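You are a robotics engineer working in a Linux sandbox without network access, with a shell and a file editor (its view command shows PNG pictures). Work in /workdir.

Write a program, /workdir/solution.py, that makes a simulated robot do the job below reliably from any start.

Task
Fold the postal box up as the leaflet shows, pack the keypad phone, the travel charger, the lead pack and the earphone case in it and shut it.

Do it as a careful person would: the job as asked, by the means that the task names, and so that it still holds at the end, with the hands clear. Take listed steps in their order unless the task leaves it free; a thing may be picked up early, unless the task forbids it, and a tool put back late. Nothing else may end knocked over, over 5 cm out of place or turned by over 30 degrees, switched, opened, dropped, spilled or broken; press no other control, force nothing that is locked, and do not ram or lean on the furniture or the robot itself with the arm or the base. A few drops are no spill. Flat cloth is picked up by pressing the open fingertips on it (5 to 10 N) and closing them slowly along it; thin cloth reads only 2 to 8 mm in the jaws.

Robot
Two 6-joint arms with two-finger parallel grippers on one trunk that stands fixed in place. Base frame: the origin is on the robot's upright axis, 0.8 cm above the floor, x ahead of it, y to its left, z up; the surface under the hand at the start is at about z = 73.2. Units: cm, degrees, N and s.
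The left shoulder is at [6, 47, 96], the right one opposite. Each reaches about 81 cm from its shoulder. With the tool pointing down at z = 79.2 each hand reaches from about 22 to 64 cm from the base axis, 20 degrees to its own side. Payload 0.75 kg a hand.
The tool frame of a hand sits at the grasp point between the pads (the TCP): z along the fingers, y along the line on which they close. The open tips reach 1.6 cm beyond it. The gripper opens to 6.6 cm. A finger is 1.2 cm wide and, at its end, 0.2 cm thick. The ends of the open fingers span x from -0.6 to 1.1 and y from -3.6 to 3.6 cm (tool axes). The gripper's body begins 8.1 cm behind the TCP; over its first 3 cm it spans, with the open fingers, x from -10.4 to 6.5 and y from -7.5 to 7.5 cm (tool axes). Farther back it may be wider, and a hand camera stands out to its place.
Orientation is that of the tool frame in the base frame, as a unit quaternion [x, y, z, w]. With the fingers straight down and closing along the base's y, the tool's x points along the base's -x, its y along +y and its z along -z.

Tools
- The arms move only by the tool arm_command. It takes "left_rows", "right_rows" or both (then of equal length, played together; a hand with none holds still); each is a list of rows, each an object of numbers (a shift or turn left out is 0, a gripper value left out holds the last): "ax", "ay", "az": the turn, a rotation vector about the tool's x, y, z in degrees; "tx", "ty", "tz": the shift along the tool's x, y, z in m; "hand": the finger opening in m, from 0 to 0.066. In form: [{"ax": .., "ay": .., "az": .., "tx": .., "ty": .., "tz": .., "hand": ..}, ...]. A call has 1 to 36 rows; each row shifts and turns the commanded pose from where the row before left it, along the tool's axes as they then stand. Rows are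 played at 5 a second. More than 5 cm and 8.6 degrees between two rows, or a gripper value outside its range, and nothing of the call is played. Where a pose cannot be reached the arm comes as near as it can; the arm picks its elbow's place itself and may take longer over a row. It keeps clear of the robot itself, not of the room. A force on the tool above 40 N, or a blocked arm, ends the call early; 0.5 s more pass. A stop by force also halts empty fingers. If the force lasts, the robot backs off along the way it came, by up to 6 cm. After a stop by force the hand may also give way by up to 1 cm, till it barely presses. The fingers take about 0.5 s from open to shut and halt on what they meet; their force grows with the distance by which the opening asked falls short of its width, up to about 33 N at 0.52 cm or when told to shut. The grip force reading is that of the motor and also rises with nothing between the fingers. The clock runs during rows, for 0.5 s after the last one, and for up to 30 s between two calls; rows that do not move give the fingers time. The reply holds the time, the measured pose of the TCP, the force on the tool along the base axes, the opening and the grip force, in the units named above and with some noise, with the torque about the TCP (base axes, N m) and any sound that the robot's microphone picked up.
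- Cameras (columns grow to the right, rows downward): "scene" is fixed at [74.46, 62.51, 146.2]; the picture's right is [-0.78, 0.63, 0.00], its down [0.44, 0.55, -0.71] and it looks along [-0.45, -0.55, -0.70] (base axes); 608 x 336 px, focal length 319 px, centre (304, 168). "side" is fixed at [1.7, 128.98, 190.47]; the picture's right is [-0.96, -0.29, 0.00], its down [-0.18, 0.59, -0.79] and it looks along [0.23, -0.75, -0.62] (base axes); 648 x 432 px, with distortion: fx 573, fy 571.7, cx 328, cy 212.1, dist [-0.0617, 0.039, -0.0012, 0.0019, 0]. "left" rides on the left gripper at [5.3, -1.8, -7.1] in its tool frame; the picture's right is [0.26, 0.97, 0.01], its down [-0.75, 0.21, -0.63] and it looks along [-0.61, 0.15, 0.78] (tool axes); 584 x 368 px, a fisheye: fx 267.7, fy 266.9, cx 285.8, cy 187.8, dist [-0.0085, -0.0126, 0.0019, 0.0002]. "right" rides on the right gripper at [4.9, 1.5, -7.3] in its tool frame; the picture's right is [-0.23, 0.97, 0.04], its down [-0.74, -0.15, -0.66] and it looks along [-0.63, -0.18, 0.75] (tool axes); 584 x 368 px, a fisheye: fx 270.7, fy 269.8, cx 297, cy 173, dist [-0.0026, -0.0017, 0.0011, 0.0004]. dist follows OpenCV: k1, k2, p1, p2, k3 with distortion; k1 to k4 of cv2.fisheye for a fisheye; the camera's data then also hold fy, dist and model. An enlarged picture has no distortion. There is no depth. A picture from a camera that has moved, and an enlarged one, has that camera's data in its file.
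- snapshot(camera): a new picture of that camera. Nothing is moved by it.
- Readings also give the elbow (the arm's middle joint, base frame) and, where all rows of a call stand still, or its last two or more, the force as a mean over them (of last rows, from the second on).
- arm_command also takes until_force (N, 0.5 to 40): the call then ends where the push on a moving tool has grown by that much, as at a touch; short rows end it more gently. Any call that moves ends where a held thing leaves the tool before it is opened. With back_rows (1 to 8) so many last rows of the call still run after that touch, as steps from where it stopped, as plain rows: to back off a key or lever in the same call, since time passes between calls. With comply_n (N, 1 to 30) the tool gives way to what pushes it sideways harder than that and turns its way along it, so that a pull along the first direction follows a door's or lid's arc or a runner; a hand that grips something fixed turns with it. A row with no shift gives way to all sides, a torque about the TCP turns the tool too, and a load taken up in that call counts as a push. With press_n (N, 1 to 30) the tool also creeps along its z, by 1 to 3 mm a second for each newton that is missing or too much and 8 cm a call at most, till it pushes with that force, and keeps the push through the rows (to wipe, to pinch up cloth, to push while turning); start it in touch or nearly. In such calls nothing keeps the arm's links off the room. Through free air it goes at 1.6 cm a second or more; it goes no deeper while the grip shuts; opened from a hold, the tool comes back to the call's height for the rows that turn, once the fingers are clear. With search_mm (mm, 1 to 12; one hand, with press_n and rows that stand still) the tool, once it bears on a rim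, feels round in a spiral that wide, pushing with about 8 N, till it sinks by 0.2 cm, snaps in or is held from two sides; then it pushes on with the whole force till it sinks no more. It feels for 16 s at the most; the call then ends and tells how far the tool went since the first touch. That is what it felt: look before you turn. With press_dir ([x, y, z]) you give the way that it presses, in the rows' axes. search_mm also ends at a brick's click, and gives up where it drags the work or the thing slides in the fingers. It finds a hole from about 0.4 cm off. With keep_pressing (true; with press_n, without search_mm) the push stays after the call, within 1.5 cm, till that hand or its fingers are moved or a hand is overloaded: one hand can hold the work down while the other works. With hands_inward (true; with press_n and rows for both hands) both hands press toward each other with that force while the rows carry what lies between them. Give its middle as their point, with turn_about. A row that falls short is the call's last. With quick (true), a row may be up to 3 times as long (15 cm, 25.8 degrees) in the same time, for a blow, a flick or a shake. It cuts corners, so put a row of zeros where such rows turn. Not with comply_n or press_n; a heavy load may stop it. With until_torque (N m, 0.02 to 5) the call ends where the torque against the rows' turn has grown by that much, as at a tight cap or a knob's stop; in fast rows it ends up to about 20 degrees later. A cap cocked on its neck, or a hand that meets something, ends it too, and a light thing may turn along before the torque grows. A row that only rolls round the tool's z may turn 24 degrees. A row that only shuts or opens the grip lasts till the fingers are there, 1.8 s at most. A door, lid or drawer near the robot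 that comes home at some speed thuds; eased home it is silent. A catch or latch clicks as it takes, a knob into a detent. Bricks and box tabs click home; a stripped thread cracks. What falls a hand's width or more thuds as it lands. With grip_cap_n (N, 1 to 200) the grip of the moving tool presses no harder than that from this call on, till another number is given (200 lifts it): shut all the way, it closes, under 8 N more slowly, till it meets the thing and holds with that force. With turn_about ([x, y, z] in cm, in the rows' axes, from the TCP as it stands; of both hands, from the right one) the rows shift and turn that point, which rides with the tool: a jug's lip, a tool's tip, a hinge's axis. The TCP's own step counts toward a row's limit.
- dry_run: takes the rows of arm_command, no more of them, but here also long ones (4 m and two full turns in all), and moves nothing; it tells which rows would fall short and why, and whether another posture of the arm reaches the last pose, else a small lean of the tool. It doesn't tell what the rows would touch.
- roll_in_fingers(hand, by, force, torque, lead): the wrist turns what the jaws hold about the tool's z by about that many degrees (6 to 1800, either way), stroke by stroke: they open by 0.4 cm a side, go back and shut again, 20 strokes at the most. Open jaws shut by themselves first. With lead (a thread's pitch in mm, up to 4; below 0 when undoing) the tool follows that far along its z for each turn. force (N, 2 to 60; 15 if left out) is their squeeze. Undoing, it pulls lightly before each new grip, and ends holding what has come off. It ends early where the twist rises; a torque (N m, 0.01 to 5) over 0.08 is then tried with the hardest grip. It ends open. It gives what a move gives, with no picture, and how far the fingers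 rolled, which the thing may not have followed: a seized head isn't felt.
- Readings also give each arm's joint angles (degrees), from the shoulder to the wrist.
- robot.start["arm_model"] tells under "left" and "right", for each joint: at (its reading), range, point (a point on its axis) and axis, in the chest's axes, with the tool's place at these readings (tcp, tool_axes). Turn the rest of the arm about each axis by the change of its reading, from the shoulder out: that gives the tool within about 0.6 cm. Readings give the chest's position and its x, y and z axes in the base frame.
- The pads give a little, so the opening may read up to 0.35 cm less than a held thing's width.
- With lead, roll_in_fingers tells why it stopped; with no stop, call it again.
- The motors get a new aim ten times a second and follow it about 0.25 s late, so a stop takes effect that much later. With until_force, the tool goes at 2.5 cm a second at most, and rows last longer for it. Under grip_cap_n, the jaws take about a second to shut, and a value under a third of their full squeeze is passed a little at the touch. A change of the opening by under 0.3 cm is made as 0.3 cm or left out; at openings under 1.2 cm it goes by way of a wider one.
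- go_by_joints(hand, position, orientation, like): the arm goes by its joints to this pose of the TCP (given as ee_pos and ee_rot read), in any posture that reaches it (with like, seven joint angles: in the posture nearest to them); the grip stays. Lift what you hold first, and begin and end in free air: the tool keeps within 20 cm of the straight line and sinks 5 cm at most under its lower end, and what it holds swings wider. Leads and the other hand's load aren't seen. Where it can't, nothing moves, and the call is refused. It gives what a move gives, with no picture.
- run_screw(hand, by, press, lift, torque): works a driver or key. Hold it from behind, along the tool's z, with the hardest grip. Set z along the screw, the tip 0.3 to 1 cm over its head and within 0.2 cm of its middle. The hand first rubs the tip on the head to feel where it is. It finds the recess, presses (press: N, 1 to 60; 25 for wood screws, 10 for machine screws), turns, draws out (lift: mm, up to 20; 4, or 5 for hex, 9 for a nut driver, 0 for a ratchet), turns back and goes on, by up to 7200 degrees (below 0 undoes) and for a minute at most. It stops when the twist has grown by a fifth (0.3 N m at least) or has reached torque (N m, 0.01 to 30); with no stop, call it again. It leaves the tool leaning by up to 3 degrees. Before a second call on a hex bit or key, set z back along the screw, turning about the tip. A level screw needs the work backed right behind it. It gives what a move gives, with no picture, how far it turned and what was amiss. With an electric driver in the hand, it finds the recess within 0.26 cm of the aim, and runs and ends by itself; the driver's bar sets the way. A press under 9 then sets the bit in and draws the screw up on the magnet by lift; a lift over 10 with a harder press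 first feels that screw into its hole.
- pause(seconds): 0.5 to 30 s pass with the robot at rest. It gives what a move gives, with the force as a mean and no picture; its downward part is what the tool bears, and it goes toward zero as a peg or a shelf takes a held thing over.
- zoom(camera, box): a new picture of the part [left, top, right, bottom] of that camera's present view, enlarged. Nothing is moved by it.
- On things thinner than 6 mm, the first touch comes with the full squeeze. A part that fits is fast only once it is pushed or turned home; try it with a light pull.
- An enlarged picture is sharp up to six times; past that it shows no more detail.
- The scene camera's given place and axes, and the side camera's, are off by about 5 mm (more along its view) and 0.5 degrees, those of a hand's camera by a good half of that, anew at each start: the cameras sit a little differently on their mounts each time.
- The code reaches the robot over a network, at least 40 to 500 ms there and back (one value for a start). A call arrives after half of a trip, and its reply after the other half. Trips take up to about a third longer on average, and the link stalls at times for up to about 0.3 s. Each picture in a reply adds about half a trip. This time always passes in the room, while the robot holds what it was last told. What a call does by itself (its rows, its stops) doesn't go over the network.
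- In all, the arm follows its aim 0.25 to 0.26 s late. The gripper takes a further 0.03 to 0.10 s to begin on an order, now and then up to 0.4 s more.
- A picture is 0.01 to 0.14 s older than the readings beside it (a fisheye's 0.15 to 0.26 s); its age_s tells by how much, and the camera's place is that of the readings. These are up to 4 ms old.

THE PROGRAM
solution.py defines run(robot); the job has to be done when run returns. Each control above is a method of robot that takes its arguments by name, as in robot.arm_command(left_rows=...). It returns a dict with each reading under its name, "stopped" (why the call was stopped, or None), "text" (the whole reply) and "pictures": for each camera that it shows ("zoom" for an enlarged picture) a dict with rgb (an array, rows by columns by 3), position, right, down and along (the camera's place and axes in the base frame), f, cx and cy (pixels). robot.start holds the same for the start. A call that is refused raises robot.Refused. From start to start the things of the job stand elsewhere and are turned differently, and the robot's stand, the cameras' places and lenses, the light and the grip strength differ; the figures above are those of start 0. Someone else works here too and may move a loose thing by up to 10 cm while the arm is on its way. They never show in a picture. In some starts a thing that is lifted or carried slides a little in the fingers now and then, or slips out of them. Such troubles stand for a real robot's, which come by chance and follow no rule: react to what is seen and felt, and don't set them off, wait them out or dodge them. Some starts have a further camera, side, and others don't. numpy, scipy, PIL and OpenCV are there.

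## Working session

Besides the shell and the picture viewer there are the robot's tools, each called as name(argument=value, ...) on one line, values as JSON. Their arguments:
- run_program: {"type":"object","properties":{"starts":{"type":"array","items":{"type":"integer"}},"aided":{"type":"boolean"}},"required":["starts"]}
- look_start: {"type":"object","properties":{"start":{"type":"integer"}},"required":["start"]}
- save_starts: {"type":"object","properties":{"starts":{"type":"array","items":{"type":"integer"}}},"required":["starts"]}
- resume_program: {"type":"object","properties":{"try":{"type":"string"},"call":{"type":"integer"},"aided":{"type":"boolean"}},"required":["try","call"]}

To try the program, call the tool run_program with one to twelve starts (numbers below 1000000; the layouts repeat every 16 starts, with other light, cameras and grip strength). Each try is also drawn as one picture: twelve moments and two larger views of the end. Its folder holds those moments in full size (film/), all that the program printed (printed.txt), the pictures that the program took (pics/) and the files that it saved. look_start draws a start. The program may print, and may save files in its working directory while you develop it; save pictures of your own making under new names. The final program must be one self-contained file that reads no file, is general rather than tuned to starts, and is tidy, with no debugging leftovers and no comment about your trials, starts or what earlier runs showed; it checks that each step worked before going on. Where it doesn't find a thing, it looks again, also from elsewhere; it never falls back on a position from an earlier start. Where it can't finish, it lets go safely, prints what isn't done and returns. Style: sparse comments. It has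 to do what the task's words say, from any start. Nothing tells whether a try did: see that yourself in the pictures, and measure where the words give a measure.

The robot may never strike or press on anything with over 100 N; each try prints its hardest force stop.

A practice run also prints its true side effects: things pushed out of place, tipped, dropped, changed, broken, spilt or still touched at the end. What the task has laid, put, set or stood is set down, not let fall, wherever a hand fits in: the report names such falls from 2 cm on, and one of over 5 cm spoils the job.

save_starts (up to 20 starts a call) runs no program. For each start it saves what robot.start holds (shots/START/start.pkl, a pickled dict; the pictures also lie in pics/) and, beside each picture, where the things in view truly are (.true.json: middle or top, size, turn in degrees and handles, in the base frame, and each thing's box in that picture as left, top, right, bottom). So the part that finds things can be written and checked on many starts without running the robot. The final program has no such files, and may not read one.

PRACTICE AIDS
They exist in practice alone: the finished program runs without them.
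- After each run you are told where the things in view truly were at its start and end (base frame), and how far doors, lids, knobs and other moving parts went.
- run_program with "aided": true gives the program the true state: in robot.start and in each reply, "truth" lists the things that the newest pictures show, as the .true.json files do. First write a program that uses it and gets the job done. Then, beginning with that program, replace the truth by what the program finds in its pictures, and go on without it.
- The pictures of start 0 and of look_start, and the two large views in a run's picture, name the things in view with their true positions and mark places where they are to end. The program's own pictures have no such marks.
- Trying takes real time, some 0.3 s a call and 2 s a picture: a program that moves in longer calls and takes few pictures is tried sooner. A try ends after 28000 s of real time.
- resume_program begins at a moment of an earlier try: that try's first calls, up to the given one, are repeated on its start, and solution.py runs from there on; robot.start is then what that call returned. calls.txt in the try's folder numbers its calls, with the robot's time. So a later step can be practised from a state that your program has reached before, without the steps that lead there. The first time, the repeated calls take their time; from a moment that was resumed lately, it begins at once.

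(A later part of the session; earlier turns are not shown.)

```bash
cd /workdir; sed -n 620,1050p solution.py
```

```text
                break
            miss = np.clip(arm.aim - arm.q, -1.5, 1.5)
            arm.bias, arm.way = arm.bias + 0.65 * miss, np.clip(arm.way + miss / 0.15, -1, 1)
            self.send({arm: [(arm.aim, arm.push, None)]})

    def things(self, but=None):
        return [item.solid for item in self.items.values() if item is not but]

    def scenery(self):
        return self.fixtures + [PLATFORM] + self.box.solids(None, self.box.place)

    def hand_cost(self, arm, T, opening, panels, frame=np.eye(4), room=-0.15, but=None):
        """How far a hand's pose is from easy reach and free room; the fingers may come within room."""
        q = arm.joints(T)
        shape = np.vstack(fingers(opening) + HOUSINGS)
        margin = np.clip(room + 0.2 * (-0.5 - shape[:, 2]), room, max(room, 1.0))
        pts = apply(T, shape)
        low = pts[..., 2].reshape(-1, len(shape)).min(0) < self.table + 13
        cost = arm.awkward(q) + short_of(pts[..., 2] - self.table, margin).max(-1)
        cost += short_of(distance([PLATFORM], pts[..., low, :]), 1.8).max(-1, initial=0)
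        cost += short_of(distance(self.things(but), pts[..., low, :]), 0.6).max(-1, initial=0)
        cost += short_of(distance(self.fixtures + self.walls, pts), 1.8).max(-1)
        cost += 2 * short_of(distance(panels, apply(inv(frame) @ T, shape)), margin).max(-1)
        return cost, q

    @staticmethod
    def crowding(first, second):
        apart = norm(first[0][..., :, None, :] - second[0][..., None, :, :]) - first[1][:, None] - second[1]
        return short_of(apart, 2.0).max((-1, -2))

    def search(self, cost_of, ranges, rounds=22, size=48, hint=None):
        """The cheapest values by differential evolution; a range is (low, liked, high) or a pair of choices."""
        low, liked, high = (np.array([r[i] for r in ranges.values()], float) for i in (0, -2, -1))
        free = np.array([len(r) == 3 for r in ranges.values()])
        draw = self.random

        def rated(batch):
            batch = np.where(free, np.clip(batch, low, high), np.where(abs(batch - low) < abs(batch - high), low, high))
            fault = cost_of(SimpleNamespace(**dict(zip(ranges, batch.T))))
            return np.c_[fault + 0.5 * (free * ((batch - liked) / (high - low)) ** 2).sum(1), fault, batch]

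        anywhere = draw.uniform(low, high, (4 * size, len(low)))
        batch = np.where(free, liked + (anywhere - liked) * draw.uniform(0.2, 1, (4 * size, 1)), anywhere)
        batch[0] = [getattr(hint, name, value) for name, value in zip(ranges, liked)]
        kept = rated(batch)
        kept = kept[np.argsort(kept[:, 0])[:size]]
        for _ in range(rounds):
            own = kept[:, 2:]
            good, first, second = (own[draw.integers(0, count, size)] for count in (size // 6, size, size))
            mixed = own + draw.uniform(0.4, 0.9, (size, 1)) * (good - own + first - second)
            tried = rated(np.where(draw.random(own.shape) < 0.8, mixed, own))
            kept = np.where(tried[:, :1] < kept[:, :1], tried, kept)
            kept = kept[np.argsort(kept[:, 0])]
        return SimpleNamespace(**dict(zip(ranges, kept[0, 2:])), fault=kept[0, 1], score=kept[0, 0])

    def route_cost(self, arm, corners, opening):
        """The hand trails and cuts corners, so it needs more room the farther it is from the route's ends."""
        t = np.linspace(0, 1, 11)[:, None]
        q = np.concatenate([a[..., None, :] * (1 - t) + b[..., None, :] * t for a, b in zip(corners, corners[1:])], -2)
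        T, other = arm.true_pose(q), self.other(arm)
        away = np.minimum(*(norm((T - T[..., [end], :, :])[..., :3, 3]) for end in (0, -1)))
        pts = apply(T, np.vstack([finger[::3] for finger in fingers(opening)] + HOUSINGS))
        room = np.minimum(distance(self.scenery() + self.things() + self.walls, pts), pts[..., 2] - self.table).min(-1)
        crowding = self.crowding(arm.balls(q, opening), other.balls(other.aim, other.opening))
        return (short_of(room, np.minimum(1.2 + 0.3 * away, 4.5)) ** 2 / 4 + crowding).sum(-1)

    def route(self, arm, goal, opening):
        """The corners of a way in joint angles, and how far it is from free."""
        way, fault = [goal], self.route_cost(arm, np.linspace(arm.aim, goal, 4), opening)
        bends = np.array([(0.3, 0, 0, 6), (0.7, 0, 0, 6)])
        for spread in np.linspace(1, 0.4, 9):
            if fault < 0.05:
                break
            tried = bends[:, None] + spread * self.random.normal(0, (0.2, 6, 7, 6), (2, 24, 4))
            T = pose(p=tried[..., 1:]) @ arm.true_pose(arm.aim + tried[..., :1].clip(0, 1) * (goal - arm.aim))
            corners = np.array(np.broadcast_arrays(arm.aim, *arm.joints(T), goal))
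            faults = self.route_cost(arm, corners, opening) + 100 * arm.awkward(corners[1:3]).sum(0)
            best = np.argmin(faults + 0.002 * norm(np.diff(corners, axis=0)).sum(0))
            if faults[best] < 0.95 * fault:
                way, fault, bends = list(corners[1:, best]), faults[best], tried[:, best]
        return way, fault

    def realign(self, arm):
        """The robot's commanded pose drifts from the one reckoned here, most where a row falls short; this sets it anew."""
        with suppress(self.robot.Refused):
            arm.read(self.robot.go_by_joints(hand=arm.side, position=arm.reading[:3, 3].tolist(), like=arm.posture,
                                             orientation=Rotation.from_matrix(arm.reading[:3, :3]).as_quat().tolist()))
            arm.restart()
            arm.drift = 0

    def travel(self, arm, T, opening=None, rest=0):
        """Goes through free air to a pose."""
        goal, width, other = arm.joints(T), arm.opening if opening is None else opening, self.other(arm)
        if arm.drift >= 1 and not other.engaged:
            self.realign(arm)
        corners, fault = self.route(arm, goal, width)
        if fault > 0.3 and not other.engaged and gap(other.goal, self.home(other))[0] > 2 and gap(T, self.home(arm))[0] > 2:
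            self.park(other)
            corners, fault = self.route(arm, goal, width)
        track = []
        for a, b in zip([arm.aim] + corners, corners):
            poses = arm.kin.forward(np.linspace(a, b, 9))
            far, wide = np.max([gap(A, B) for A, B in zip(poses, poses[1:])], 0) * 8
            count = int(max(far / 4.0, wide / 7.5, np.abs(b - a).max() / 10)) + 2
            steps = np.minimum(np.minimum(np.arange(count), np.arange(count)[::-1]) + 1, 2)
            track += [(a + (b - a) * t, np.zeros(6), opening) for t in np.cumsum(steps) / steps.sum()]
        self.send({arm: track}, rest)

    def home(self, arm):
        return pose(rot(Z, -30 * arm.sign) @ DOWN, (32, 36 * arm.sign, 95))

    def park(self, arm):
        self.travel(arm, self.home(arm), WIDE, rest=1)


CARD_TINT = np.array([1.19, 1.0, 0.7])


class Stand:
    """A camera that is fixed in the room."""

    SPREAD = np.array([0.5, 0.5, 1.0, 0.009, 0.009, 0.009])

    def __init__(self, start, side):
        self.side, self.view = side, View(start['pictures'][side])
        self.errors, self.gains = np.zeros(6), np.ones(3)

    def camera_pose(self, q, errors):
        return self.view.T @ twist(errors)


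class Sight(View):
    """A picture, with where the arms were in it."""

    def __init__(self, pic, camera, arms, opening=None):
        super().__init__(pic)
        self.camera, self.q = camera, None
        self.open = np.zeros((self.h, self.w), np.float32)
        self.open[3:-3, 3:-3] = 1
        balls = [np.c_[arm.balls(arm.q, arm.opening)][-13 * (arm is camera):] for arm in arms]
        self.balls = np.vstack(balls) + (0, 0, 0, 0.6)
        if camera in arms:
            self.q = camera.kin.inverse(self.T @ inv(camera.camera))
            cv2.circle(self.open, (self.w // 2, self.h // 2), int(0.485 * self.w) + 100, 0, 200)
            for finger in fingers(opening or camera.opening):
                outline = cv2.convexHull(np.int32(self.pixels(finger, camera.camera @ twist(camera.errors[12:]))))
                cv2.fillConvexPoly(self.open, outline, 0)
                cv2.polylines(self.open, [outline], True, 0, 24)
        self.develop()

    def develop(self):
        self.T = self.camera.camera_pose(self.q, self.camera.errors)
        self.colour = cv2.GaussianBlur(np.float32(self.rgb * self.camera.gains), (0, 0), 0.7)
        red, green, blue = cv2.split(cv2.GaussianBlur(self.colour, (0, 0), 1.0))
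        self.card = np.clip(20 * (red - blue) / (red + green + blue + 30) - 1.1, 0, 1) * (red < 1.7 * green) * (red > green)
        self.tone = self.colour[..., 0] - 0.5 * self.colour[..., 2]
        self.pale = np.float32(self.colour.min(2) > min(20 + 1.7 * np.percentile(green[self.open > 0], 15), 150)) * (1 - self.card)

    def softened(self, mask, size, at):
        return cv2.GaussianBlur(mask * self.open, (0, 0), size * self.f[0] / norm(self.T[:3, 3] - at))

    def sees(self, pts, solids):
        eye = self.T[:3, 3]
        rays, far = unit(pts - eye), norm(pts - eye)
        centres = self.balls[:, :3] - eye
        along = np.clip(rays @ centres.T, 0, far[:, None])
        behind_arm = (norm(centres) ** 2 - along * (2 * rays @ centres.T - along) < self.balls[:, 3] ** 2).any(1)
        return (sample(self.open, self.pixels(pts)) > 0.99) & ~behind_arm & ~blocked(solids, eye, rays, far - 0.45)

    def edges(self, box, others, reach, bent=None, chosen=slice(None)):
        """Seeks the card's outline and its dark cut edges within reach of where they should be."""
        index = np.arange(len(EDGES.panel))[chosen]
        frames, eye = (box.place @ stacked(box.panels(bent)))[EDGES.panel[index]], self.T[:3, 3]
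        pts, normal, fluted = carried(frames, EDGES.point[index]), frames[:, :3, 2], EDGES.fluted[index]
        way = carried(frames, EDGES.point[index] + EDGES.way[index]) - pts
        ray, out = unit(pts - eye), np.cross(way, normal)
        across = unit(np.cross(way, ray))
        face, band = -(ray * normal).sum(1), -(ray * out).sum(1)
        across *= np.where((across * out).sum(1) < 0, -1, 1)[:, None]
        lift = HALF * np.sign(face) * np.where(band < 0, 1, fluted - 1.0)
        scale, slabs = self.f[0] / norm(pts - eye), box.solids(bent, box.place)
        beyond = pts + across * np.maximum(0.45, 3.5 / scale)[:, None]
        outline = ~blocked(slabs, eye, unit(beyond - eye), 999)
        width = 2 * HALF * abs((across * normal).sum(1)) * scale * (band > 0)
        raised = EDGES.cut[index] & (pts[:, 2] > box.place[2, 3] + 1.2)
        due = (outline | raised | fluted & (width > 0.8)) & self.sees(pts + normal * HALF * np.sign(face)[:, None], slabs + others)
        if not due.any():
            return None
        index, lift, pts, normal, way, across, scale, outline, width = (
            a[due] for a in (index, lift, pts, normal, way, across, scale, outline, width))
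        pts = pts + normal * lift[:, None]
        px = self.pixels(pts)
        tangent, outward = self.pixels(pts + 0.2 * way) - px, unit(self.pixels(pts + 0.1 * across) - px)[:, None]
        steps = np.linspace(-1, 1, 31)
        span = np.maximum(reach * scale, 2.5)[:, None, None] * outward
        line, side = px[:, None] + span * steps[:, None], (1.5 + width / 2)[:, None, None] * outward
        inner, middle, outer = (sum(sample(self.tone, line + k * side + t * tangent[:, None]) for t in (-1, 0, 1)) for k in (-1, 0, 1))
        within, without = (sample(self.card, line + k * (side + 2 * outward)) for k in (-1, 1))
        strength = np.where(outline[:, None], abs(inner - outer), 1.3 * (abs(inner - middle) + abs(outer - middle))) / (inner.max(1)[:, None] + 30)
        rows, peaks = np.arange(len(px)), (strength >= np.roll(strength, 1, 1)) & (strength > np.roll(strength, -1, 1))
        merit = strength * peaks * within * np.where(outline[:, None], 1 - 0.7 * without, without) * (1 - 0.5 * steps ** 2)
        best = merit[:, 1:-1].argmax(1) + 1
        before, top, after = (strength[rows, best + k] for k in (-1, 0, 1))
        step = steps[best] + np.clip((after - before) / np.maximum(2 * top - before - after, 1e-6), -1, 1) / 30
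        spot = px + span[:, 0] * step[:, None]
        plane = unit(np.cross(self.rays(spot, np.eye(4)), self.rays(spot + unit(tangent), np.eye(4))))
        return SimpleNamespace(sight=self, panel=EDGES.panel[index], point=EDGES.point[index] + lift[:, None] * Z, plane=plane,
                               found=merit[rows, best] > 0.14, due=np.where(outline, 0.5, 0.3),
                               blur=np.hypot(0.6 / scale, 0.03 + reach / 8))

    def shows(self, item):
        marked = ITEMS[item.name][1](*cv2.split(self.colour), self.pale)
        return sample(np.float32(marked), self.pixels(item.corners(-1))).all()

    def spot(self, name, on_edge, level, top, solids):
        """Whole patches of a thing's colour and size, each with a weight."""
        size, marks = np.take(ITEMS[name][0], (0, 2, 1) if on_edge else (0, 1, 2)), ITEMS[name][1]
        eye, hulls, found = self.T[:3, 3], [], []
        for pale in (self.pale, self.pale * (self.colour.min(2) > 135)):
            px = np.argwhere(marks(*cv2.split(self.colour), pale) & (self.open > 0))[:, ::-1]
            pts = self.on_plane(np.vstack([px, (0, 0)]), level)
            hulls += clumps(pts[outside_by(top, pts) < 1, :2], 0.5)
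        for hull in hulls:
            raised = np.float32(hull + (eye[:2] - hull) * 0.85 * size[2] / (eye[2] - level))
            area, foot = cv2.intersectConvexConvex(hull, raised) if len(hull) > 3 else (0, None)
            if area > 0.5 * size[0] * size[1]:
                place, length, width = enclosing(foot, level)
                misfit = max(abs(length / size[0] - 1), abs(width / size[1] - 1))
                around = vec(*(hull + 0.3 * unit(hull - hull.mean(0))).T, level + 0.8)
                if misfit < 0.27 + 0.2 * on_edge and area > 0.7 * length * width and self.sees(around, solids).mean() > 0.87:
                    weight = self.f[0] * (eye[2] - level) ** 4 / norm(eye - place[:3, 3]) ** 5 / max(misfit, 0.15)
                    found.append((weight, Item(name, place, (length, width, size[2]))))
        return found


# One moment of a move, in the box's frame: the working hand, the creases as bent then, the push that it takes.
Stage = namedtuple('Stage', 'pose opening bent push point way lift held', defaults=(None, np.zeros(3), None, np.zeros(3), np.eye(4), ()))
Loose = namedtuple('Loose', 'names low high')
CREASE_STIFFNESS = 0.009
SPIN = (0, 180)
LOCKED = {'front': 89.5, 'rim': 84, 'inner': 95, 'front ear+': 90, 'front ear-': 90, 'side+': 89, 'side-': 89}


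def hand(frame, pitch, spin=0):
    """The tool with its fingertips about a frame's origin, closing along its y and tilted about that line."""
    return frame @ shift(z=0.5 * abs(sin(pitch))) @ turn(Y, pitch) @ pose(DOWN) @ turn(Z, spin) @ shift(-0.28, 0, -TIP_Z)


def set_after(bend):
    return 0.6 * max(bend - 15, 0)


def spring(box, name, angle):
    return CREASE_STIFFNESS * WIDTH[name] * max(angle - max(box.angles[name], set_after(angle)), 0)


class Press:
    """Shut fingers that hold a flat panel on the table."""

    def __init__(self, xs, ys, force=30):
        self.ranges = dict(hold_x=xs, hold_y=ys, hold_turn=(-270, 0, 270), hold_lean=(-35, 0, 35), hold_pitch=(-40, 0, 40))
        self.force = force

    @staticmethod
    def pose(p):
        return hand(shift(p.hold_x, p.hold_y, HALF) @ turn(Z, p.hold_turn) @ turn(X, p.hold_lean), p.hold_pitch)


class Move:
    """A way of working: what the other hand holds, what it takes up, and the creases that it leaves in doubt."""

    hold = item = None
    loose = ()

    @property
    def choices(self):
        return {**self.ranges, **(self.hold.ranges if self.hold else {})}


class Sweep(Move):
    """A fingertip takes a flat panel up by its cut edge, gets under it and carries it round its crease."""

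    def __init__(self, box, name, hold, to, top=38, thrust=None):
        self.box, self.name, self.hold, self.to, self.top = box, name, hold, to, top
        self.thrust, self.at_first = thrust or 2.2 * WIDTH[name] / LENGTH[name], dict(box.angles)
        self.last, self.first_lean, self.upright, self.narrow = name, -4, 110, 3.0
        ears = [ear for ear in PANELS if PANELS[ear][0] == name and box.angles[ear] < 20]
        self.dragging = 5 * len(ears) * name.startswith('side')
        self.loose = [Loose([name], 0, 112)] + [Loose(ears, -49, 0)] * bool(ears)
        self.ranges = dict(along=(-3.2, 0, 3.2), pitch=(-35, 0, 35), lean=(-36, -30, -21), last_lean=(-25, -8, -2), spin=SPIN)

    def bent(self, angle):
        return {self.name: angle}

    def edge(self, bent=None):
        """The cut edge in the crease's frame, and the slope of the panel that it belongs to."""
        T = inv(self.box.crease(self.name)) @ self.box.crease(self.last, bent)
        T = T @ turn(X, {**self.box.angles, **(bent or {})}[self.last])
        return apply(T, (0, LENGTH[self.last], -HALF)), (np.degrees(np.arctan2(T[2, 1], T[1, 1])) + 45) % 360 - 45

    def stage(self, p, bent, lean, thrust=0, lift=0, depth=0, opening=WIDE, inner=False):
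        """The edge lies on a finger, depth from its tip; on a panel steeper than the finger, the tip pushes."""
        crease, (edge, angle) = self.box.crease(self.name), self.edge(bent)
        slope, panel = np.maximum(angle, (114 if inner else 84) + lean), crease[:3, :3] @ rot(X, angle)
        tip = edge + vec(p.along, -depth * cos(slope), -depth * sin(slope))
        tip[..., 2] = np.maximum(tip[..., 2], -HALF - 0.17 * sin(lean))
        frame = crease @ pose(p=tip) @ turn(X, lean) @ shift(y=opening / 2 if inner else -opening / 2)
        return Stage(hand(frame, p.pitch, p.spin), opening, bent, panel @ (0, -thrust, lift), apply(crease, tip), panel[:, 2])

    def flat(self):
        """Whether the edge is too low to get under; one that lies low at first has to be seen to rise."""
        return self.edge()[0][2] < np.clip(self.edge(self.at_first)[0][2] + 0.15, 0.4, 0.9)

    def beside(self, p):
        stage = self.stage(p, {}, self.first_lean) if self.flat() else self.swung(p, self.edge()[1])
        return Stage(pose(p=0.7 * self.box.crease(self.name)[:3, 1] + 0.4 * Z) @ stage.pose, stage.opening)

    def lifted(self, p, angle, thrust):
        return self.stage(p, self.bent(angle), p.lean + 0.7 * max(angle - 30, 0), thrust, min(angle / 12, 1) * 0.55 * self.thrust, 0.1)

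    def swung(self, p, angle):
        edge, rest = self.edge()
        depth = np.interp(angle, (rest + 25, rest + 55), (min(edge[2] + HALF, 1.2), 1.2)) + np.interp(angle, (70, 110), (0, 0.5))
        bent, lean = self.bent(angle), p.lean + (p.last_lean - p.lean) * min(angle / self.upright, 1)
        lift = spring(self.box, self.last, bent[self.last]) / (LENGTH[self.last] - np.interp(angle, (60, 80), (0, depth)))
        lift += np.interp(angle, (125, 160), (0, self.dragging))
        return self.stage(p, bent, lean, np.interp(angle, (15, 45), (0.25 * self.thrust, 0)), lift, depth,
                          np.interp(angle, (90, 130), (WIDE, self.narrow)))

    def stroke(self, p):
        rest = self.edge()[1]
        return [self.swung(p, angle) for angle in np.r_[rest, np.linspace(rest, self.to, int((self.to - rest) / 5) + 2)]]

    def stages(self, p):
        return [self.beside(p)] + [self.stage(p, {}, p.lean, self.thrust)] * int(self.flat()) + [
            self.swung(p, angle) for angle in np.linspace(self.edge()[1], self.to, 4)[1:]]


class Roll(Sweep):
    """The inner finger raises the front wall against the sides and turns the inner wall down; the outer one comes to back it."""

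    # The inner fingertip's distance from the wall and its height, the lean, two creases, the push inward and down.
    PATH = [(3.1, 6.0, -35, 70, 0, 5, 1), (3.1, 5.0, -24, 88, 3, 4.5, 3), (3.1, 3.8, -8, 92, 25, 2.5, 6),
            (2.8, 1.9, 8, 92, 55, 0.5, 5), (2.65, 0.15, 16, 92, 58, 0, 4), (0.84, 0.6, 14, 72, 108, -1.5, 0),
            (0.84, 1.6, 12, 72, 108, 0, 0), (0.84, 1.1, 26, 84, 96, 0, 0)]

    def __init__(self, box, hold):
        # A wall that is already curled is raised by the outer finger.
        self.curled = box.angles['rim'] + box.angles['inner'] > 76
        super().__init__(box, 'front', hold, 89 if self.curled else 163, 48, 3.5)
        self.last, self.upright, self.narrow = 'front' if self.curled else 'inner', 85, WIDE
        self.loose = [Loose(['front'], 0, 98), Loose(['rim', 'inner'], 0, 98)]
        self.ranges.update(lean=(-40, -34, -28), last_lean=(-42, -37, -34))

    def bent(self, angle):
        if self.curled:
            return {'front': angle}
        front, rim, inner = (self.box.angles[name] for name in ('front', 'rim', 'inner'))
        flex = np.clip((angle - front - rim - inner) / 5, 0, 6)
        front = min(angle - rim - inner - 2 * flex, 93)
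        return {'front': front, 'rim': angle - front - inner - flex, 'inner': inner + flex}

    def swung(self, p, angle):
        if self.curled:
            return super().swung(p, angle)
        depth = np.interp(angle, (55, 95), (min(self.edge()[0][2], 1.5), 2.7))
        return self.stage(p, self.bent(angle), p.last_lean, np.interp(angle, (15, 60), (1.5, 0)), np.interp(angle, (100, 120), (1, 4)),
                          depth, np.interp(angle, (50, 85), (0, 4)), True)

    def rolled(self, p, t):
        inside, height, lean, rim, inner, inward, down = (np.interp(t, range(len(self.PATH)), row) for row in zip(*self.PATH))
        crease, tip = self.box.crease('front'), vec(p.along, -inside, height)
        span = inside + np.interp(t, (2, 2.8), (0.75, 0.2))
        opening = max(span / cos(lean), span * cos(lean) + (5 - height) * sin(lean - 6))
        return Stage(hand(crease @ pose(p=tip) @ turn(X, lean) @ shift(y=opening / 2), p.pitch, p.spin), opening,
                     {'front': 90, 'rim': rim, 'inner': inner}, crease[:3, :3] @ (0, -inward, -down), apply(crease, tip), -Z)

    def stroke(self, p):
        closing = [self.stage(p, self.bent(self.to), p.last_lean, 0, 4, 1.2, opening) for opening in (5.9, 5.2, 4.5)]
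        return super().stroke(p) + closing * int(self.curled)

    def stages(self, p):
        return super().stages(p) + [self.rolled(p, 4)]


class Lid(Sweep):
    """The lid raises the back wall, and then comes over the tray."""

    def __init__(self, box, hold, to):
        super().__init__(box, 'back', hold, to, 48, 3.5)
        self.last, self.first_lean = 'lid', -38
        self.loose = [Loose(['back'], 0, 98), Loose(['lid'], -7, 98)]
        self.ranges.update(lean=(-50, -44, -38), last_lean=(-48, -40, -20))

    def bent(self, angle):
        lid = max(angle - 90, self.box.angles['lid'])
        return {'back': angle - lid, 'lid': lid}

    def swung(self, p, angle):
        lean = p.lean + (p.last_lean - p.lean) * np.interp(angle, (90, 180), (0, 1))
        depth = min(np.interp(angle, (60, 135, 160), (2.2, 4, 7)), 1.2 * self.edge(self.bent(angle))[0][2])
        return self.stage(p, self.bent(angle), lean, 0, 0.8, depth)


class Guide:
    """The hand in front of the box, by the place of its upper fingertip."""

    ranges = dict(hold_pitch=(-45, 0, 45), hold_spin=SPIN)
    force = 3

    @staticmethod
    def pose(p, y=-9.3, z=3.6, lean=38, opening=0):
        return hand(shift(0, y, z) @ turn(X, lean) @ shift(y=-opening / 2), p.hold_pitch, p.hold_spin)


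class Shut(Lid):
    """One hand brings the lid over and holds the back wall upright; the other pinches the flap in and leads it down."""

    def __init__(self, box):
        super().__init__(box, Guide, 90 + max(box.angles['lid'], 62))
        self.ranges = dict(along=(-0.3, 0, 0.3), pitch=(-35, 0, 35), lean=(-68, -62, -57), spin=SPIN)

    def swung(self, p, angle):
        if angle > 120 and self.bent(angle)['back'] > 80:
            return self.behind(p, 5, 2.5, angle)
        # A lid that has been shut before is pushed near its crease, or its wings would come down on the ears.
        share = np.interp(self.box.angles['lid'], (20, 45), (1, 0.4))
        reach = np.interp(angle, (75, 120), (12.3, 5.3))
        opening = np.clip(self.edge(self.bent(angle))[0][2] - 5, 0, share * WIDE)
        return self.stage(p, self.bent(angle), p.lean, 0, 8 / reach, LENGTH['lid'] - share * reach, opening, True)
```

```bash
cd /workdir; sed -n 1050,1420p solution.py
```

```text
    def behind(self, p, forward, down=0, angle=None):
        tip, angle = vec(p.along, WALL_Y + HALF, 3.5), angle or self.to
        frame = pose(p=tip) @ turn(X, p.lean - (39 + p.lean) * (angle - 120) / 32) @ shift(y=-WIDE / 2)
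        return Stage(hand(frame, p.pitch, p.spin), WIDE, self.bent(angle), vec(0, -forward, -down), tip, -Z)

    def pinch(self, p, lid, flap, reach=3.0, down=1.5):
        """The upper fingertip is on the lid, the lower one on the flap."""
        top = self.box.crease('flap', {'back': 90, 'lid': lid})
        face = top @ turn(X, flap)
        upper, lower = apply(top, (0, -3.2, -HALF)), apply(face, (0, reach, -HALF))
        span, push = upper - lower, down * top[:3, 2] + spring(self.box, 'flap', flap) / 2.4 * face[:3, 2]
        return Stage(Guide.pose(p, *upper[1:], np.degrees(np.arctan2(span[2], span[1])), norm(span)), norm(span),
                     {'back': 90, 'lid': lid, 'flap': flap}, push, (upper + lower) / 2)

    def stages(self, p):
        return super().stages(p) + [self.behind(p, 5)._replace(held=held) for held in ((-6.5, 13.5, 5), (-9, 11, 35))]


class Tuck(Move):
    """A fingertip leads an ear round the end of its wall, low down: pushed higher up, the wall tips and the ear digs in."""

    ranges = dict(pitch=(14, 25, 42), last_lean=(10, 22, 28), spin=SPIN)

    def __init__(self, box, name, hold, to):
        self.box, self.name, self.hold, self.to = box, name, hold, to
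        wall = PANELS[name][0]
        self.loose = [Loose([name], -49, 119), Loose([wall], box.angles[wall], box.angles[wall])]

    def stage(self, p, angle):
        _, _, way, outline = PANELS[self.name]
        out, end = np.sign(outline[0, 0]), way[1]
        along, onward = vec(-out * sin(angle), end * cos(angle), 0), -vec(out * cos(angle), end * sin(angle), 0)
        tip = vec(out * SIDE_X, end * EAR_Y, 1.6) + 4.4 * along - (0.2 + 0.45 * abs(sin(angle))) * onward
        opening, lean = np.interp(angle, (60, 130), (5.5, 2.0)), np.interp(angle, (90, 150), (0, 1)) * p.last_lean
        frame = pose(p=tip) @ turn(Z, 90) @ turn(X, -out * lean) @ shift(y=out * opening / 2)
        return Stage(hand(frame, end * p.pitch, p.spin), opening, {self.name: max(angle + 10, self.box.angles[self.name])},
                     onward * spring(self.box, self.name, angle) / 4.4, tip, onward)

    def stroke(self, p, count=16):
        return [self.stage(p, angle) for angle in np.linspace(self.box.angles[self.name] - 30, self.to, count)]

    def stages(self, p):
        return self.stroke(p, 3) + [self.stage(p, 120)]


class Carry(Move):
    """The box slides to a new place, held by a standing panel; its way may bow toward the robot."""

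    opening = 2.5

    def __init__(self, box, handle, target, bow):
        self.box, self.handle, self.lift, self.bow = box, handle, inv(box.place) @ target, -bow * box.place[0, :3]
        span = WIDTH[handle] / 2 - 3.5
        self.ranges = dict(along=(-span, 0, span), pitch=(-45, 0, 45), spin=SPIN)

    def grip(self, p):
        frame = self.box.crease(self.handle) @ turn(X, self.box.angles[self.handle] - 90)
        return hand(frame @ shift(p.along, 0, LENGTH[self.handle] - 2.6), p.pitch, p.spin)

    def stages(self, p, count=4):
        lifts = [pose(p=self.bow * sin(180 * t)) @ blend(np.eye(4), self.lift, t) for t in np.linspace(0, 1, count)]
        return [Stage(lift @ self.grip(p), self.opening, lift=lift) for lift in lifts]


class Drag(Carry):
    """The flat blank slides along under the fingertips of both hands."""

    opening, hold = 0, Press((-9, 0, 9), (-8, -3, 6), 7)

    def __init__(self, box, target, bow):
        super().__init__(box, 'lid', target, bow)
        self.ranges = dict(x=(-9, 0, 9), y=(16, 22, 28), spin=(-270, 0, 270), lean=(-35, 0, 35), pitch=(-40, 0, 40))

    def grip(self, p):
        return hand(shift(p.x, p.y, HALF) @ turn(Z, p.spin) @ turn(X, p.lean), p.pitch)


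class Put(Move):
    """A thing is taken across its width and set down at a place in the box's frame."""

    ranges = dict(along=(-0.7, 0, 0.7), pitch=(-40, 0, 40), skew=(-1, 0, 1), lean=(-1, 0, 1), spin=SPIN, flip=SPIN)

    def __init__(self, item, slot=None):
        self.item, self.slot = item, slot

    @staticmethod
    def grip(p):
        return hand(shift(p.along, 0, 0.4 + 2.5 * abs(sin(p.lean))) @ turn(Z, p.skew) @ turn(X, p.lean), p.pitch, p.spin)

    def stages(self, p):
        return [Stage(self.slot @ turn(Z, p.flip) @ self.grip(p), self.item.size[1])]


class Fetch(Put):
    """A thing that only goes elsewhere on the table may be taken aslant, which reaches farther."""

    ranges = dict(Put.ranges, pitch=(-58, 0, 58), skew=(-28, 0, 28), lean=(-10, 0, 10))

    def stages(self, p):
        return []


class Planner(Rig):
    """Chooses the hands' stances for a move, and the place where the box has to lie for it."""

    def grasp_cost(self, arm, item, T, place):
        return np.maximum(*(self.hand_cost(arm, shift(z=up) @ T, WIDE, self.box.solids(), place, room, item)[0] for up, room in ((0, 0), (2, 1))))

    def cramped(self, place, bent=None):
        return short_of(distance(self.fixtures + self.walls + [PLATFORM], apply(place, self.box.outline(bent))), 1.0).max(-1)

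    def move_cost(self, move, worker, p, place):
        holder, last, excused = self.other(worker), None, isinstance(move, Carry) * self.cramped(self.box.place)
        cost = self.grasp_cost(worker, move.item, move.item.place @ move.grip(p), place) if move.item else 0
        for stage in move.stages(p):
            panels, push = self.box.solids(stage.bent, stage.lift), place[..., :3, :3] @ stage.push
            more, q = self.hand_cost(worker, place @ stage.pose, stage.opening, panels, place, but=move.item)
            more += 0.15 * short_of(4.5, worker.give(q, wrench(push))[1])
            balls = worker.balls(q, stage.opening)
            more += short_of(distance(panels, apply(inv(place), balls[0][..., -14:, :])), 5.5).max(-1)
            more += short_of(excused, self.cramped(place @ stage.lift, stage.bent))
            if stage.point is not None:
                tip = carried(place, stage.point)
                more += short_of(-outside_by(self.top, tip), 1.5) * (tip[..., 2] < self.table + 0.3)
            if move.hold:
                T = stage.lift @ move.hold.pose(p, *stage.held)
                held, held_q = self.hand_cost(holder, place @ T, 0, panels, place)
                if last is None:
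                    held += sum(self.hand_cost(holder, place @ T @ shift(z=-back), 0, panels, place, 0.9)[0] for back in (2, 7))
                    held += short_of(-outside_by(self.top, (place @ T)[..., :3, 3]), 2.0)
                sunk = holder.kin.forward(held_q + holder.give(held_q, wrench(-0.8 * move.hold.force * Z))[0])
                more += held + short_of(distance([PLATFORM], apply(sunk, np.vstack(HOUSINGS))), 2.5).max(-1)
                more += 0.01 * short_of(15, abs(np.cross((stage.pose - T)[..., :3, 3], stage.push)[..., 2]))
                more += 0.05 * short_of(5.5, holder.give(held_q, wrench(-0.7 * move.hold.force * Z - 0.4 * push * (1, 1, 0)))[1])
                more += 0.5 * self.crowding(balls, holder.balls(held_q, 0))
                q = np.concatenate([q, held_q], -1)
            cost, last = np.maximum(cost, more) + 0.1 * more + (0 if last is None else 0.1 * short_of(100, np.abs(q - last).max(-1))), q
        return cost

    def place_cost(self, place, items):
        """The box should lie on the table, though its lid may stick out, and rather not where a thing is."""
        tray, lid = (-outside_by(self.top, apply(place, block((-SIDE_X, SIDE_X), ys, [0]))).max(-1) for ys in ((-WALL_Y, WALL_Y), [FLAP_Y]))
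        cost = short_of(tray, 2.0) + 0.5 * self.cramped(place) + (self.box.angles['back'] < 15) * (0.03 * short_of(lid, 2.0) + short_of(lid, -9.0))
        for item in items:
            cost = cost + 0.04 * short_of(distance([item.solid], apply(place, self.box.points())).min(-1), 3).clip(0, 3)
        return cost

    def by_either(self, cost_of, ranges, rounds=22, hint=None):
        options = [SimpleNamespace(**vars(self.search(lambda p: cost_of(arm, p), ranges, rounds, hint=hint)), arm=arm) for arm in self.arms]
        return min(options, key=lambda best: best.score)

    def stance(self, move, hint=None):
        """After a failure, other values are liked than before."""
        ranges = {name: (r[0], self.random.triangular(*r), r[2]) if self.baffled and r[2:] else r for name, r in move.choices.items()}
        return self.by_either(lambda arm, p: self.move_cost(move, arm, p, self.box.place), ranges, hint=hint)

    def place_for(self, move):
        here = self.box.place

        def place(p):
            return shift(p.dx, p.dy) @ here @ shift(y=8) @ turn(Z, p.yaw) @ shift(y=-8)

        def seek(dy=(-35, 0, 35), yaw=(-75, 0, 75), hint=None):
            return self.by_either(lambda arm, p: self.move_cost(move, arm, p, place(p)) + self.place_cost(place(p), lying),
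                                  dict(dx=(-20, 0, 20), dy=dy, yaw=yaw, **move.choices), 30, hint)

        items, self.items = self.items, {}
        lying = [item for name, item in items.items() if name not in self.packed]
        best = seek()
        if best.fault > 0.7:
            parts = [seek((y - 17, y, y + 17), (yaw - 25, yaw, yaw + 25)) for y in (-17, 17) for yaw in (-50, 0, 50)]
            best = seek(hint=min(parts + [best], key=lambda p: p.fault + 0.005 * abs(p.yaw)))
        self.items = items
        return place(best), best


class Watcher(Planner):
    """Finds the box in the pictures and keeps track of it."""

    JITTER = np.repeat((0.04, 0.0008), 3)

    def __init__(self, robot):
        super().__init__(robot)
        self.stands = [Stand(robot.start, name) for name in robot.start['pictures'] if name not in SIDES]

    def snap(self, camera):
        return Sight(self.robot.snapshot(camera=camera.side)['pictures'][camera.side], camera, self.arms)

    def enlarge(self, stand, pts):
        view = stand.view
        px = view.pixels(pts, stand.camera_pose(None, stand.errors))
        low = np.clip(px.min(0) - 10, 0, (view.w - 60, view.h - 40))
        high = np.clip(px.max(0) + 10, low + (60, 40), (view.w, view.h))
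        reply = self.robot.zoom(camera=stand.side, box=[int(v) for v in (*low, *high)])
        return Sight(reply['pictures']['zoom'], stand, self.arms)

    def matches(self, sights, reach, *more):
        others = [PLATFORM] + self.fixtures + self.things()
        return [match for match in (sight.edges(self.box, others, reach, *more) for sight in sights) if match]

    def guesses(self, sights, far, yaws):
        """For each range of turns, the place where the box covers the most card."""
        start, pts = self.box.place, carried(stacked(self.box.panels())[FACES.panel], FACES.point)
        masks, middle = [sight.softened(sight.card, 0.6, start[:3, 3]) for sight in sights], shift(*pts.mean(0)[:2])

        def place(p):
            return shift(p.dx, p.dy) @ start @ middle @ turn(Z, p.yaw) @ inv(middle)

        def cost(p):
            return -100 * sum(sample(mask, sight.pixels(apply(place(p), pts))).mean(1) for sight, mask in zip(sights, masks))

        return [place(self.search(cost, dict(dx=(-far, 0, far), dy=(-far, 0, far), yaw=yaw), 18, 30)) for yaw in yaws]

    def fit(self, sights, spreads, reaches, chosen=slice(None)):
        """Adjusts the box's place, creases and cameras, each within its spread, till the edges lie on those seen."""
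        box = self.box
        spreads = {**spreads, **dict.fromkeys(sights, self.JITTER)}
        state = {'place': np.r_[box.place[:3, 3], heading(box.place)], **box.angles, **dict.fromkeys(sights, np.zeros(6)),
                 **{camera: camera.errors for camera in self.arms + self.stands}}
        ends = np.cumsum([np.size(spread) for spread in spreads.values()])
        slots = {key: np.arange(end - np.size(spread), end).reshape(np.shape(spread)) for (key, spread), end in zip(spreads.items(), ends)}
        x = np.zeros(ends[-1])
        for camera in set(self.arms + self.stands) & set(spreads):
            x[slots[camera]], state[camera] = camera.errors / spreads[camera], 0

        def value(key, x):
            return state[key] + x[..., slots[key]] * spreads[key] if key in slots else state[key]

        def place(x):
            return pose(rot(Z, value('place', x)[..., 3]), value('place', x)[..., :3])

        def misses(match, x):
            sight = match.sight
            eye = sight.camera.camera_pose(sight.q, value(sight.camera, x)) @ twist(value(sight, x))
            frames = (inv(eye) @ place(x))[..., None, :, :] @ stacked(panel_poses({name: value(name, x) for name in PANELS}))
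            return (carried(frames[:, match.panel], match.point) * match.plane).sum(-1) * match.found / match.blur

        for reach in reaches:
            parts = []
            for match in self.matches(sights, reach, None, chosen):
                used = np.hstack([slots[key] for key in ('place', *PANELS, match.sight, match.sight.camera) if key in slots])
                miss = misses(match, np.vstack([x, x + 0.002 * np.eye(len(x))[used]]))
                parts.append((used, x[used], miss[0], (miss[1:] - miss[0]) / 0.002))
            for loose in (4, 2, 1, 1):
                known, pull = np.eye(len(x)), x.copy()
                for used, then, miss, slope in parts:
                    miss = miss + (x[used] - then) @ slope
                    weighted = slope * 0.3 / (1 + (miss / loose / 2) ** 2) ** 2
                    known[np.ix_(used, used)] += weighted @ slope.T
                    pull[used] += weighted @ miss
                x = x - np.linalg.solve(known, pull)
            box.place = place(x)
            box.angles = {name: float(value(name, x)) for name in PANELS}
            for sight in sights:
                sight.camera.errors = value(sight.camera, x)
                sight.T = sight.camera.camera_pose(sight.q, sight.camera.errors) @ twist(value(sight, x))
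        doubt = np.sqrt(np.diag(np.linalg.inv(known)))
        return {key: doubt[slot] * spreads[key] for key, slot in slots.items()}

    def agreement(self, sights, chosen=slice(None)):
        return np.concatenate([np.zeros(10)] + [match.found for match in self.matches(sights, 0.25, None, chosen)]).mean()

    def follow(self, sights, chosen, far=12):
        """Finds the box's place by the chosen edges, also where it has been moved."""
        def attempt(place):
            self.box.place = place
            self.fit(sights, {'place': np.array([2, 2, 0.001, 5])}, (1.6, 1.6, 1, 0.6, 0.4), chosen)
            return self.agreement(sights, chosen), self.box.place

        tried = [attempt(self.box.place)]
        if tried[0][0] < 0.55:
            tried += [attempt(place) for place in self.guesses(sights, far, [(yaw - 12, yaw, yaw + 12) for yaw in range(-2 * far, 2 * far + 1, 24)])]
        self.box.place = max(tried, key=lambda entry: entry[0] + 0.08 * (entry is tried[0]))[1]

    def scan(self, sights, loose):
        """Tries the loose creases through their ranges."""
        def bent(angles):
            return {name: angle for group, angle in zip(loose, angles) for name in group.names}

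        def merit(angles, reach):
            return sum((match.found - match.due).sum() for match in self.matches(sights, reach, bent(angles)))

        reach = 0.9 if 'lid' in loose[-1].names else 0.4
        rough = sorted(product(*(np.arange(group.low, group.high + 1, 7.0) for group in loose)), key=lambda angles: -merit(angles, reach))
        fine = [np.add(near, step) for near in rough[:4] for step in product((-2.3, 0, 2.3), repeat=len(loose))]
        self.box.angles.update(bent(max(fine, key=lambda angles: merit(angles, 0.3))))

    def measure(self, sights, loose):
        """Brings the box up to date; tells whether the loose panels were seen well."""
        names = {name for group in loose for name in group.names}
        moved = np.array([bool(lineage(name) & names) for name in PANELS])[EDGES.panel]
        self.follow(sights, ~moved)
        if loose:
            self.scan(sights, loose)
        spreads = {name: 8.0 if name in names else 3.0 for name, angle in self.box.angles.items() if name in names or angle}
        before = self.box.angles
        doubt = self.fit(sights, {'place': np.array([1, 1, 0.001, 3]), **spreads}, (0.5, 0.35, 0.25))
        self.box.angles.update({name: before[name] for name in spreads if name not in names})
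        return self.agreement(sights) > 0.55 and (not loose or doubt[loose[0].names[0]] < 2.5 and self.agreement(sights, moved) > 0.5)


SHEET_WIDTH, SHEET_LEAN, SHEET_HEIGHT = 42.6, 17.3, 26.5
LEAFLET = prism(np.array([(-1, -1), (1.15, -1), (1.15, 1), (1, 1)]) * (SHEET_LEAN, SHEET_HEIGHT),
                -SHEET_WIDTH / 2, SHEET_WIDTH / 2) @ turn(X, -90)


class Surveyor(Watcher):
    """Gets to know the table, and uses the flat blank as a target for measuring the arms' and cameras' errors."""

    def balance(self, sights, pts, tint, ranks):
        """Takes the colour cast out of each camera by the darker or the brighter of these points."""
        for camera in {sight.camera for sight in sights}:
            seen = np.vstack([sample(sight.rgb, sight.pixels(pts))[sight.sees(pts, [PLATFORM])]
                              for sight in sights if sight.camera is camera])
            if len(seen) > 40:
                low, high = np.percentile(seen.sum(1), ranks)
                gains = tint / (np.median(seen[(seen.sum(1) >= low) & (seen.sum(1) <= high)], 0) + 1)
                camera.gains = gains / gains.mean()
        for sight in sights:
            sight.develop()

    def calibrate(self, sights, reaches):
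        self.fit(sights, {'place': np.array([5, 5, 2, 10]), **{sight.camera: sight.camera.SPREAD for sight in sights}}, reaches)
        self.table = self.box.place[2, 3] - HALF
        return self.agreement(sights)

    def find_blank(self, sights):
        def attempt(place):
            self.box.place = place
            for sight in sights:
                sight.camera.errors = 0 * sight.camera.SPREAD
            self.balance(sights, apply(place, FACES.point), CARD_TINT, (40, 85))
            return self.calibrate(sights, (4, 4, 3, 2, 1.5, 1, 0.6, 0.4))

        earlier, self.box = [self.box.place] if self.box else [], Box(shift(42, 0, self.table))
        self.balance(sights, block(np.arange(28, 62, 2), np.arange(-48, 49, 2), [self.table]), np.array([0.97, 1, 1.03]), (10, 40))
        return attempt(max(earlier + self.guesses(sights, 25, [(yaw - 50, yaw, yaw + 50) for yaw in range(0, 360, 90)]), key=attempt))

    def find_leaflet(self, sights):
        """The leaflet is a white sheet that leans back on the dark mat."""
        across = np.linspace(-0.48, 0.48, 15) * SHEET_WIDTH
        face = np.array([(t * SHEET_LEAN, y, t * SHEET_HEIGHT) for t in (0.03, 0.1, 0.3, 0.6) for y in across])
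        around = np.vstack([block((-1, -3), across, [0]), block((0, 2, 4), np.r_[across[[0, -1]] * 1.1, across[[0, -1]] * 1.2], [0])])
        masks = [sight.softened(2 * sight.pale + sight.card - 1, 0.7, (60, 0, self.table)) for sight in sights]

        def place(p):
            return shift(p.x, p.y, self.table) @ turn(Z, p.yaw)

        def cost(p):
            return sum(sign * sample(mask, sight.pixels(apply(place(p), pts))).sum(1)
                       for sight, mask in zip(sights, masks) for sign, pts in ((-1, face), (1.5, around)))

        foot = place(min((self.search(cost, dict(x=(45, 62, 85), y=(-30, 0, 30), yaw=(-40, 0, 40))) for _ in range(3)), key=lambda p: p.score))
        self.fixtures = [LEAFLET @ inv(foot)]

    def plan_view(self, sights, masks):
        """For each square centimetre of the table's plane, the share of the pictures in which a mask holds."""
        grid = block(np.arange(110), np.arange(-80, 80), [self.table])
        seen = np.array([sight.sees(grid, self.fixtures + [PLATFORM]) for sight in sights])
        marked = np.array([sample(mask, sight.pixels(grid)) for sight, mask in zip(sights, masks)])
        return grid, np.float32((marked * seen).sum(0) / (seen.sum(0) + 0.1))

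    def find_top(self, sights):
        """The table has a wooden rim round its mat, and the room's wall at its right end."""
        grid, wood = self.plan_view(sights, [sight.card for sight in sights])
        wood = cv2.GaussianBlur((wood * (distance(self.box.solids(None, self.box.place), grid) > 1)).reshape(110, -1).T, (0, 0), 1.5)
        along = np.linspace(-0.48, 0.48, 40)
        ring = np.vstack([block((-0.5, 0.5), along, [0]), block(along[::2], (-0.5, 0.5), [0])])

        def line(p, ring, margin):
```

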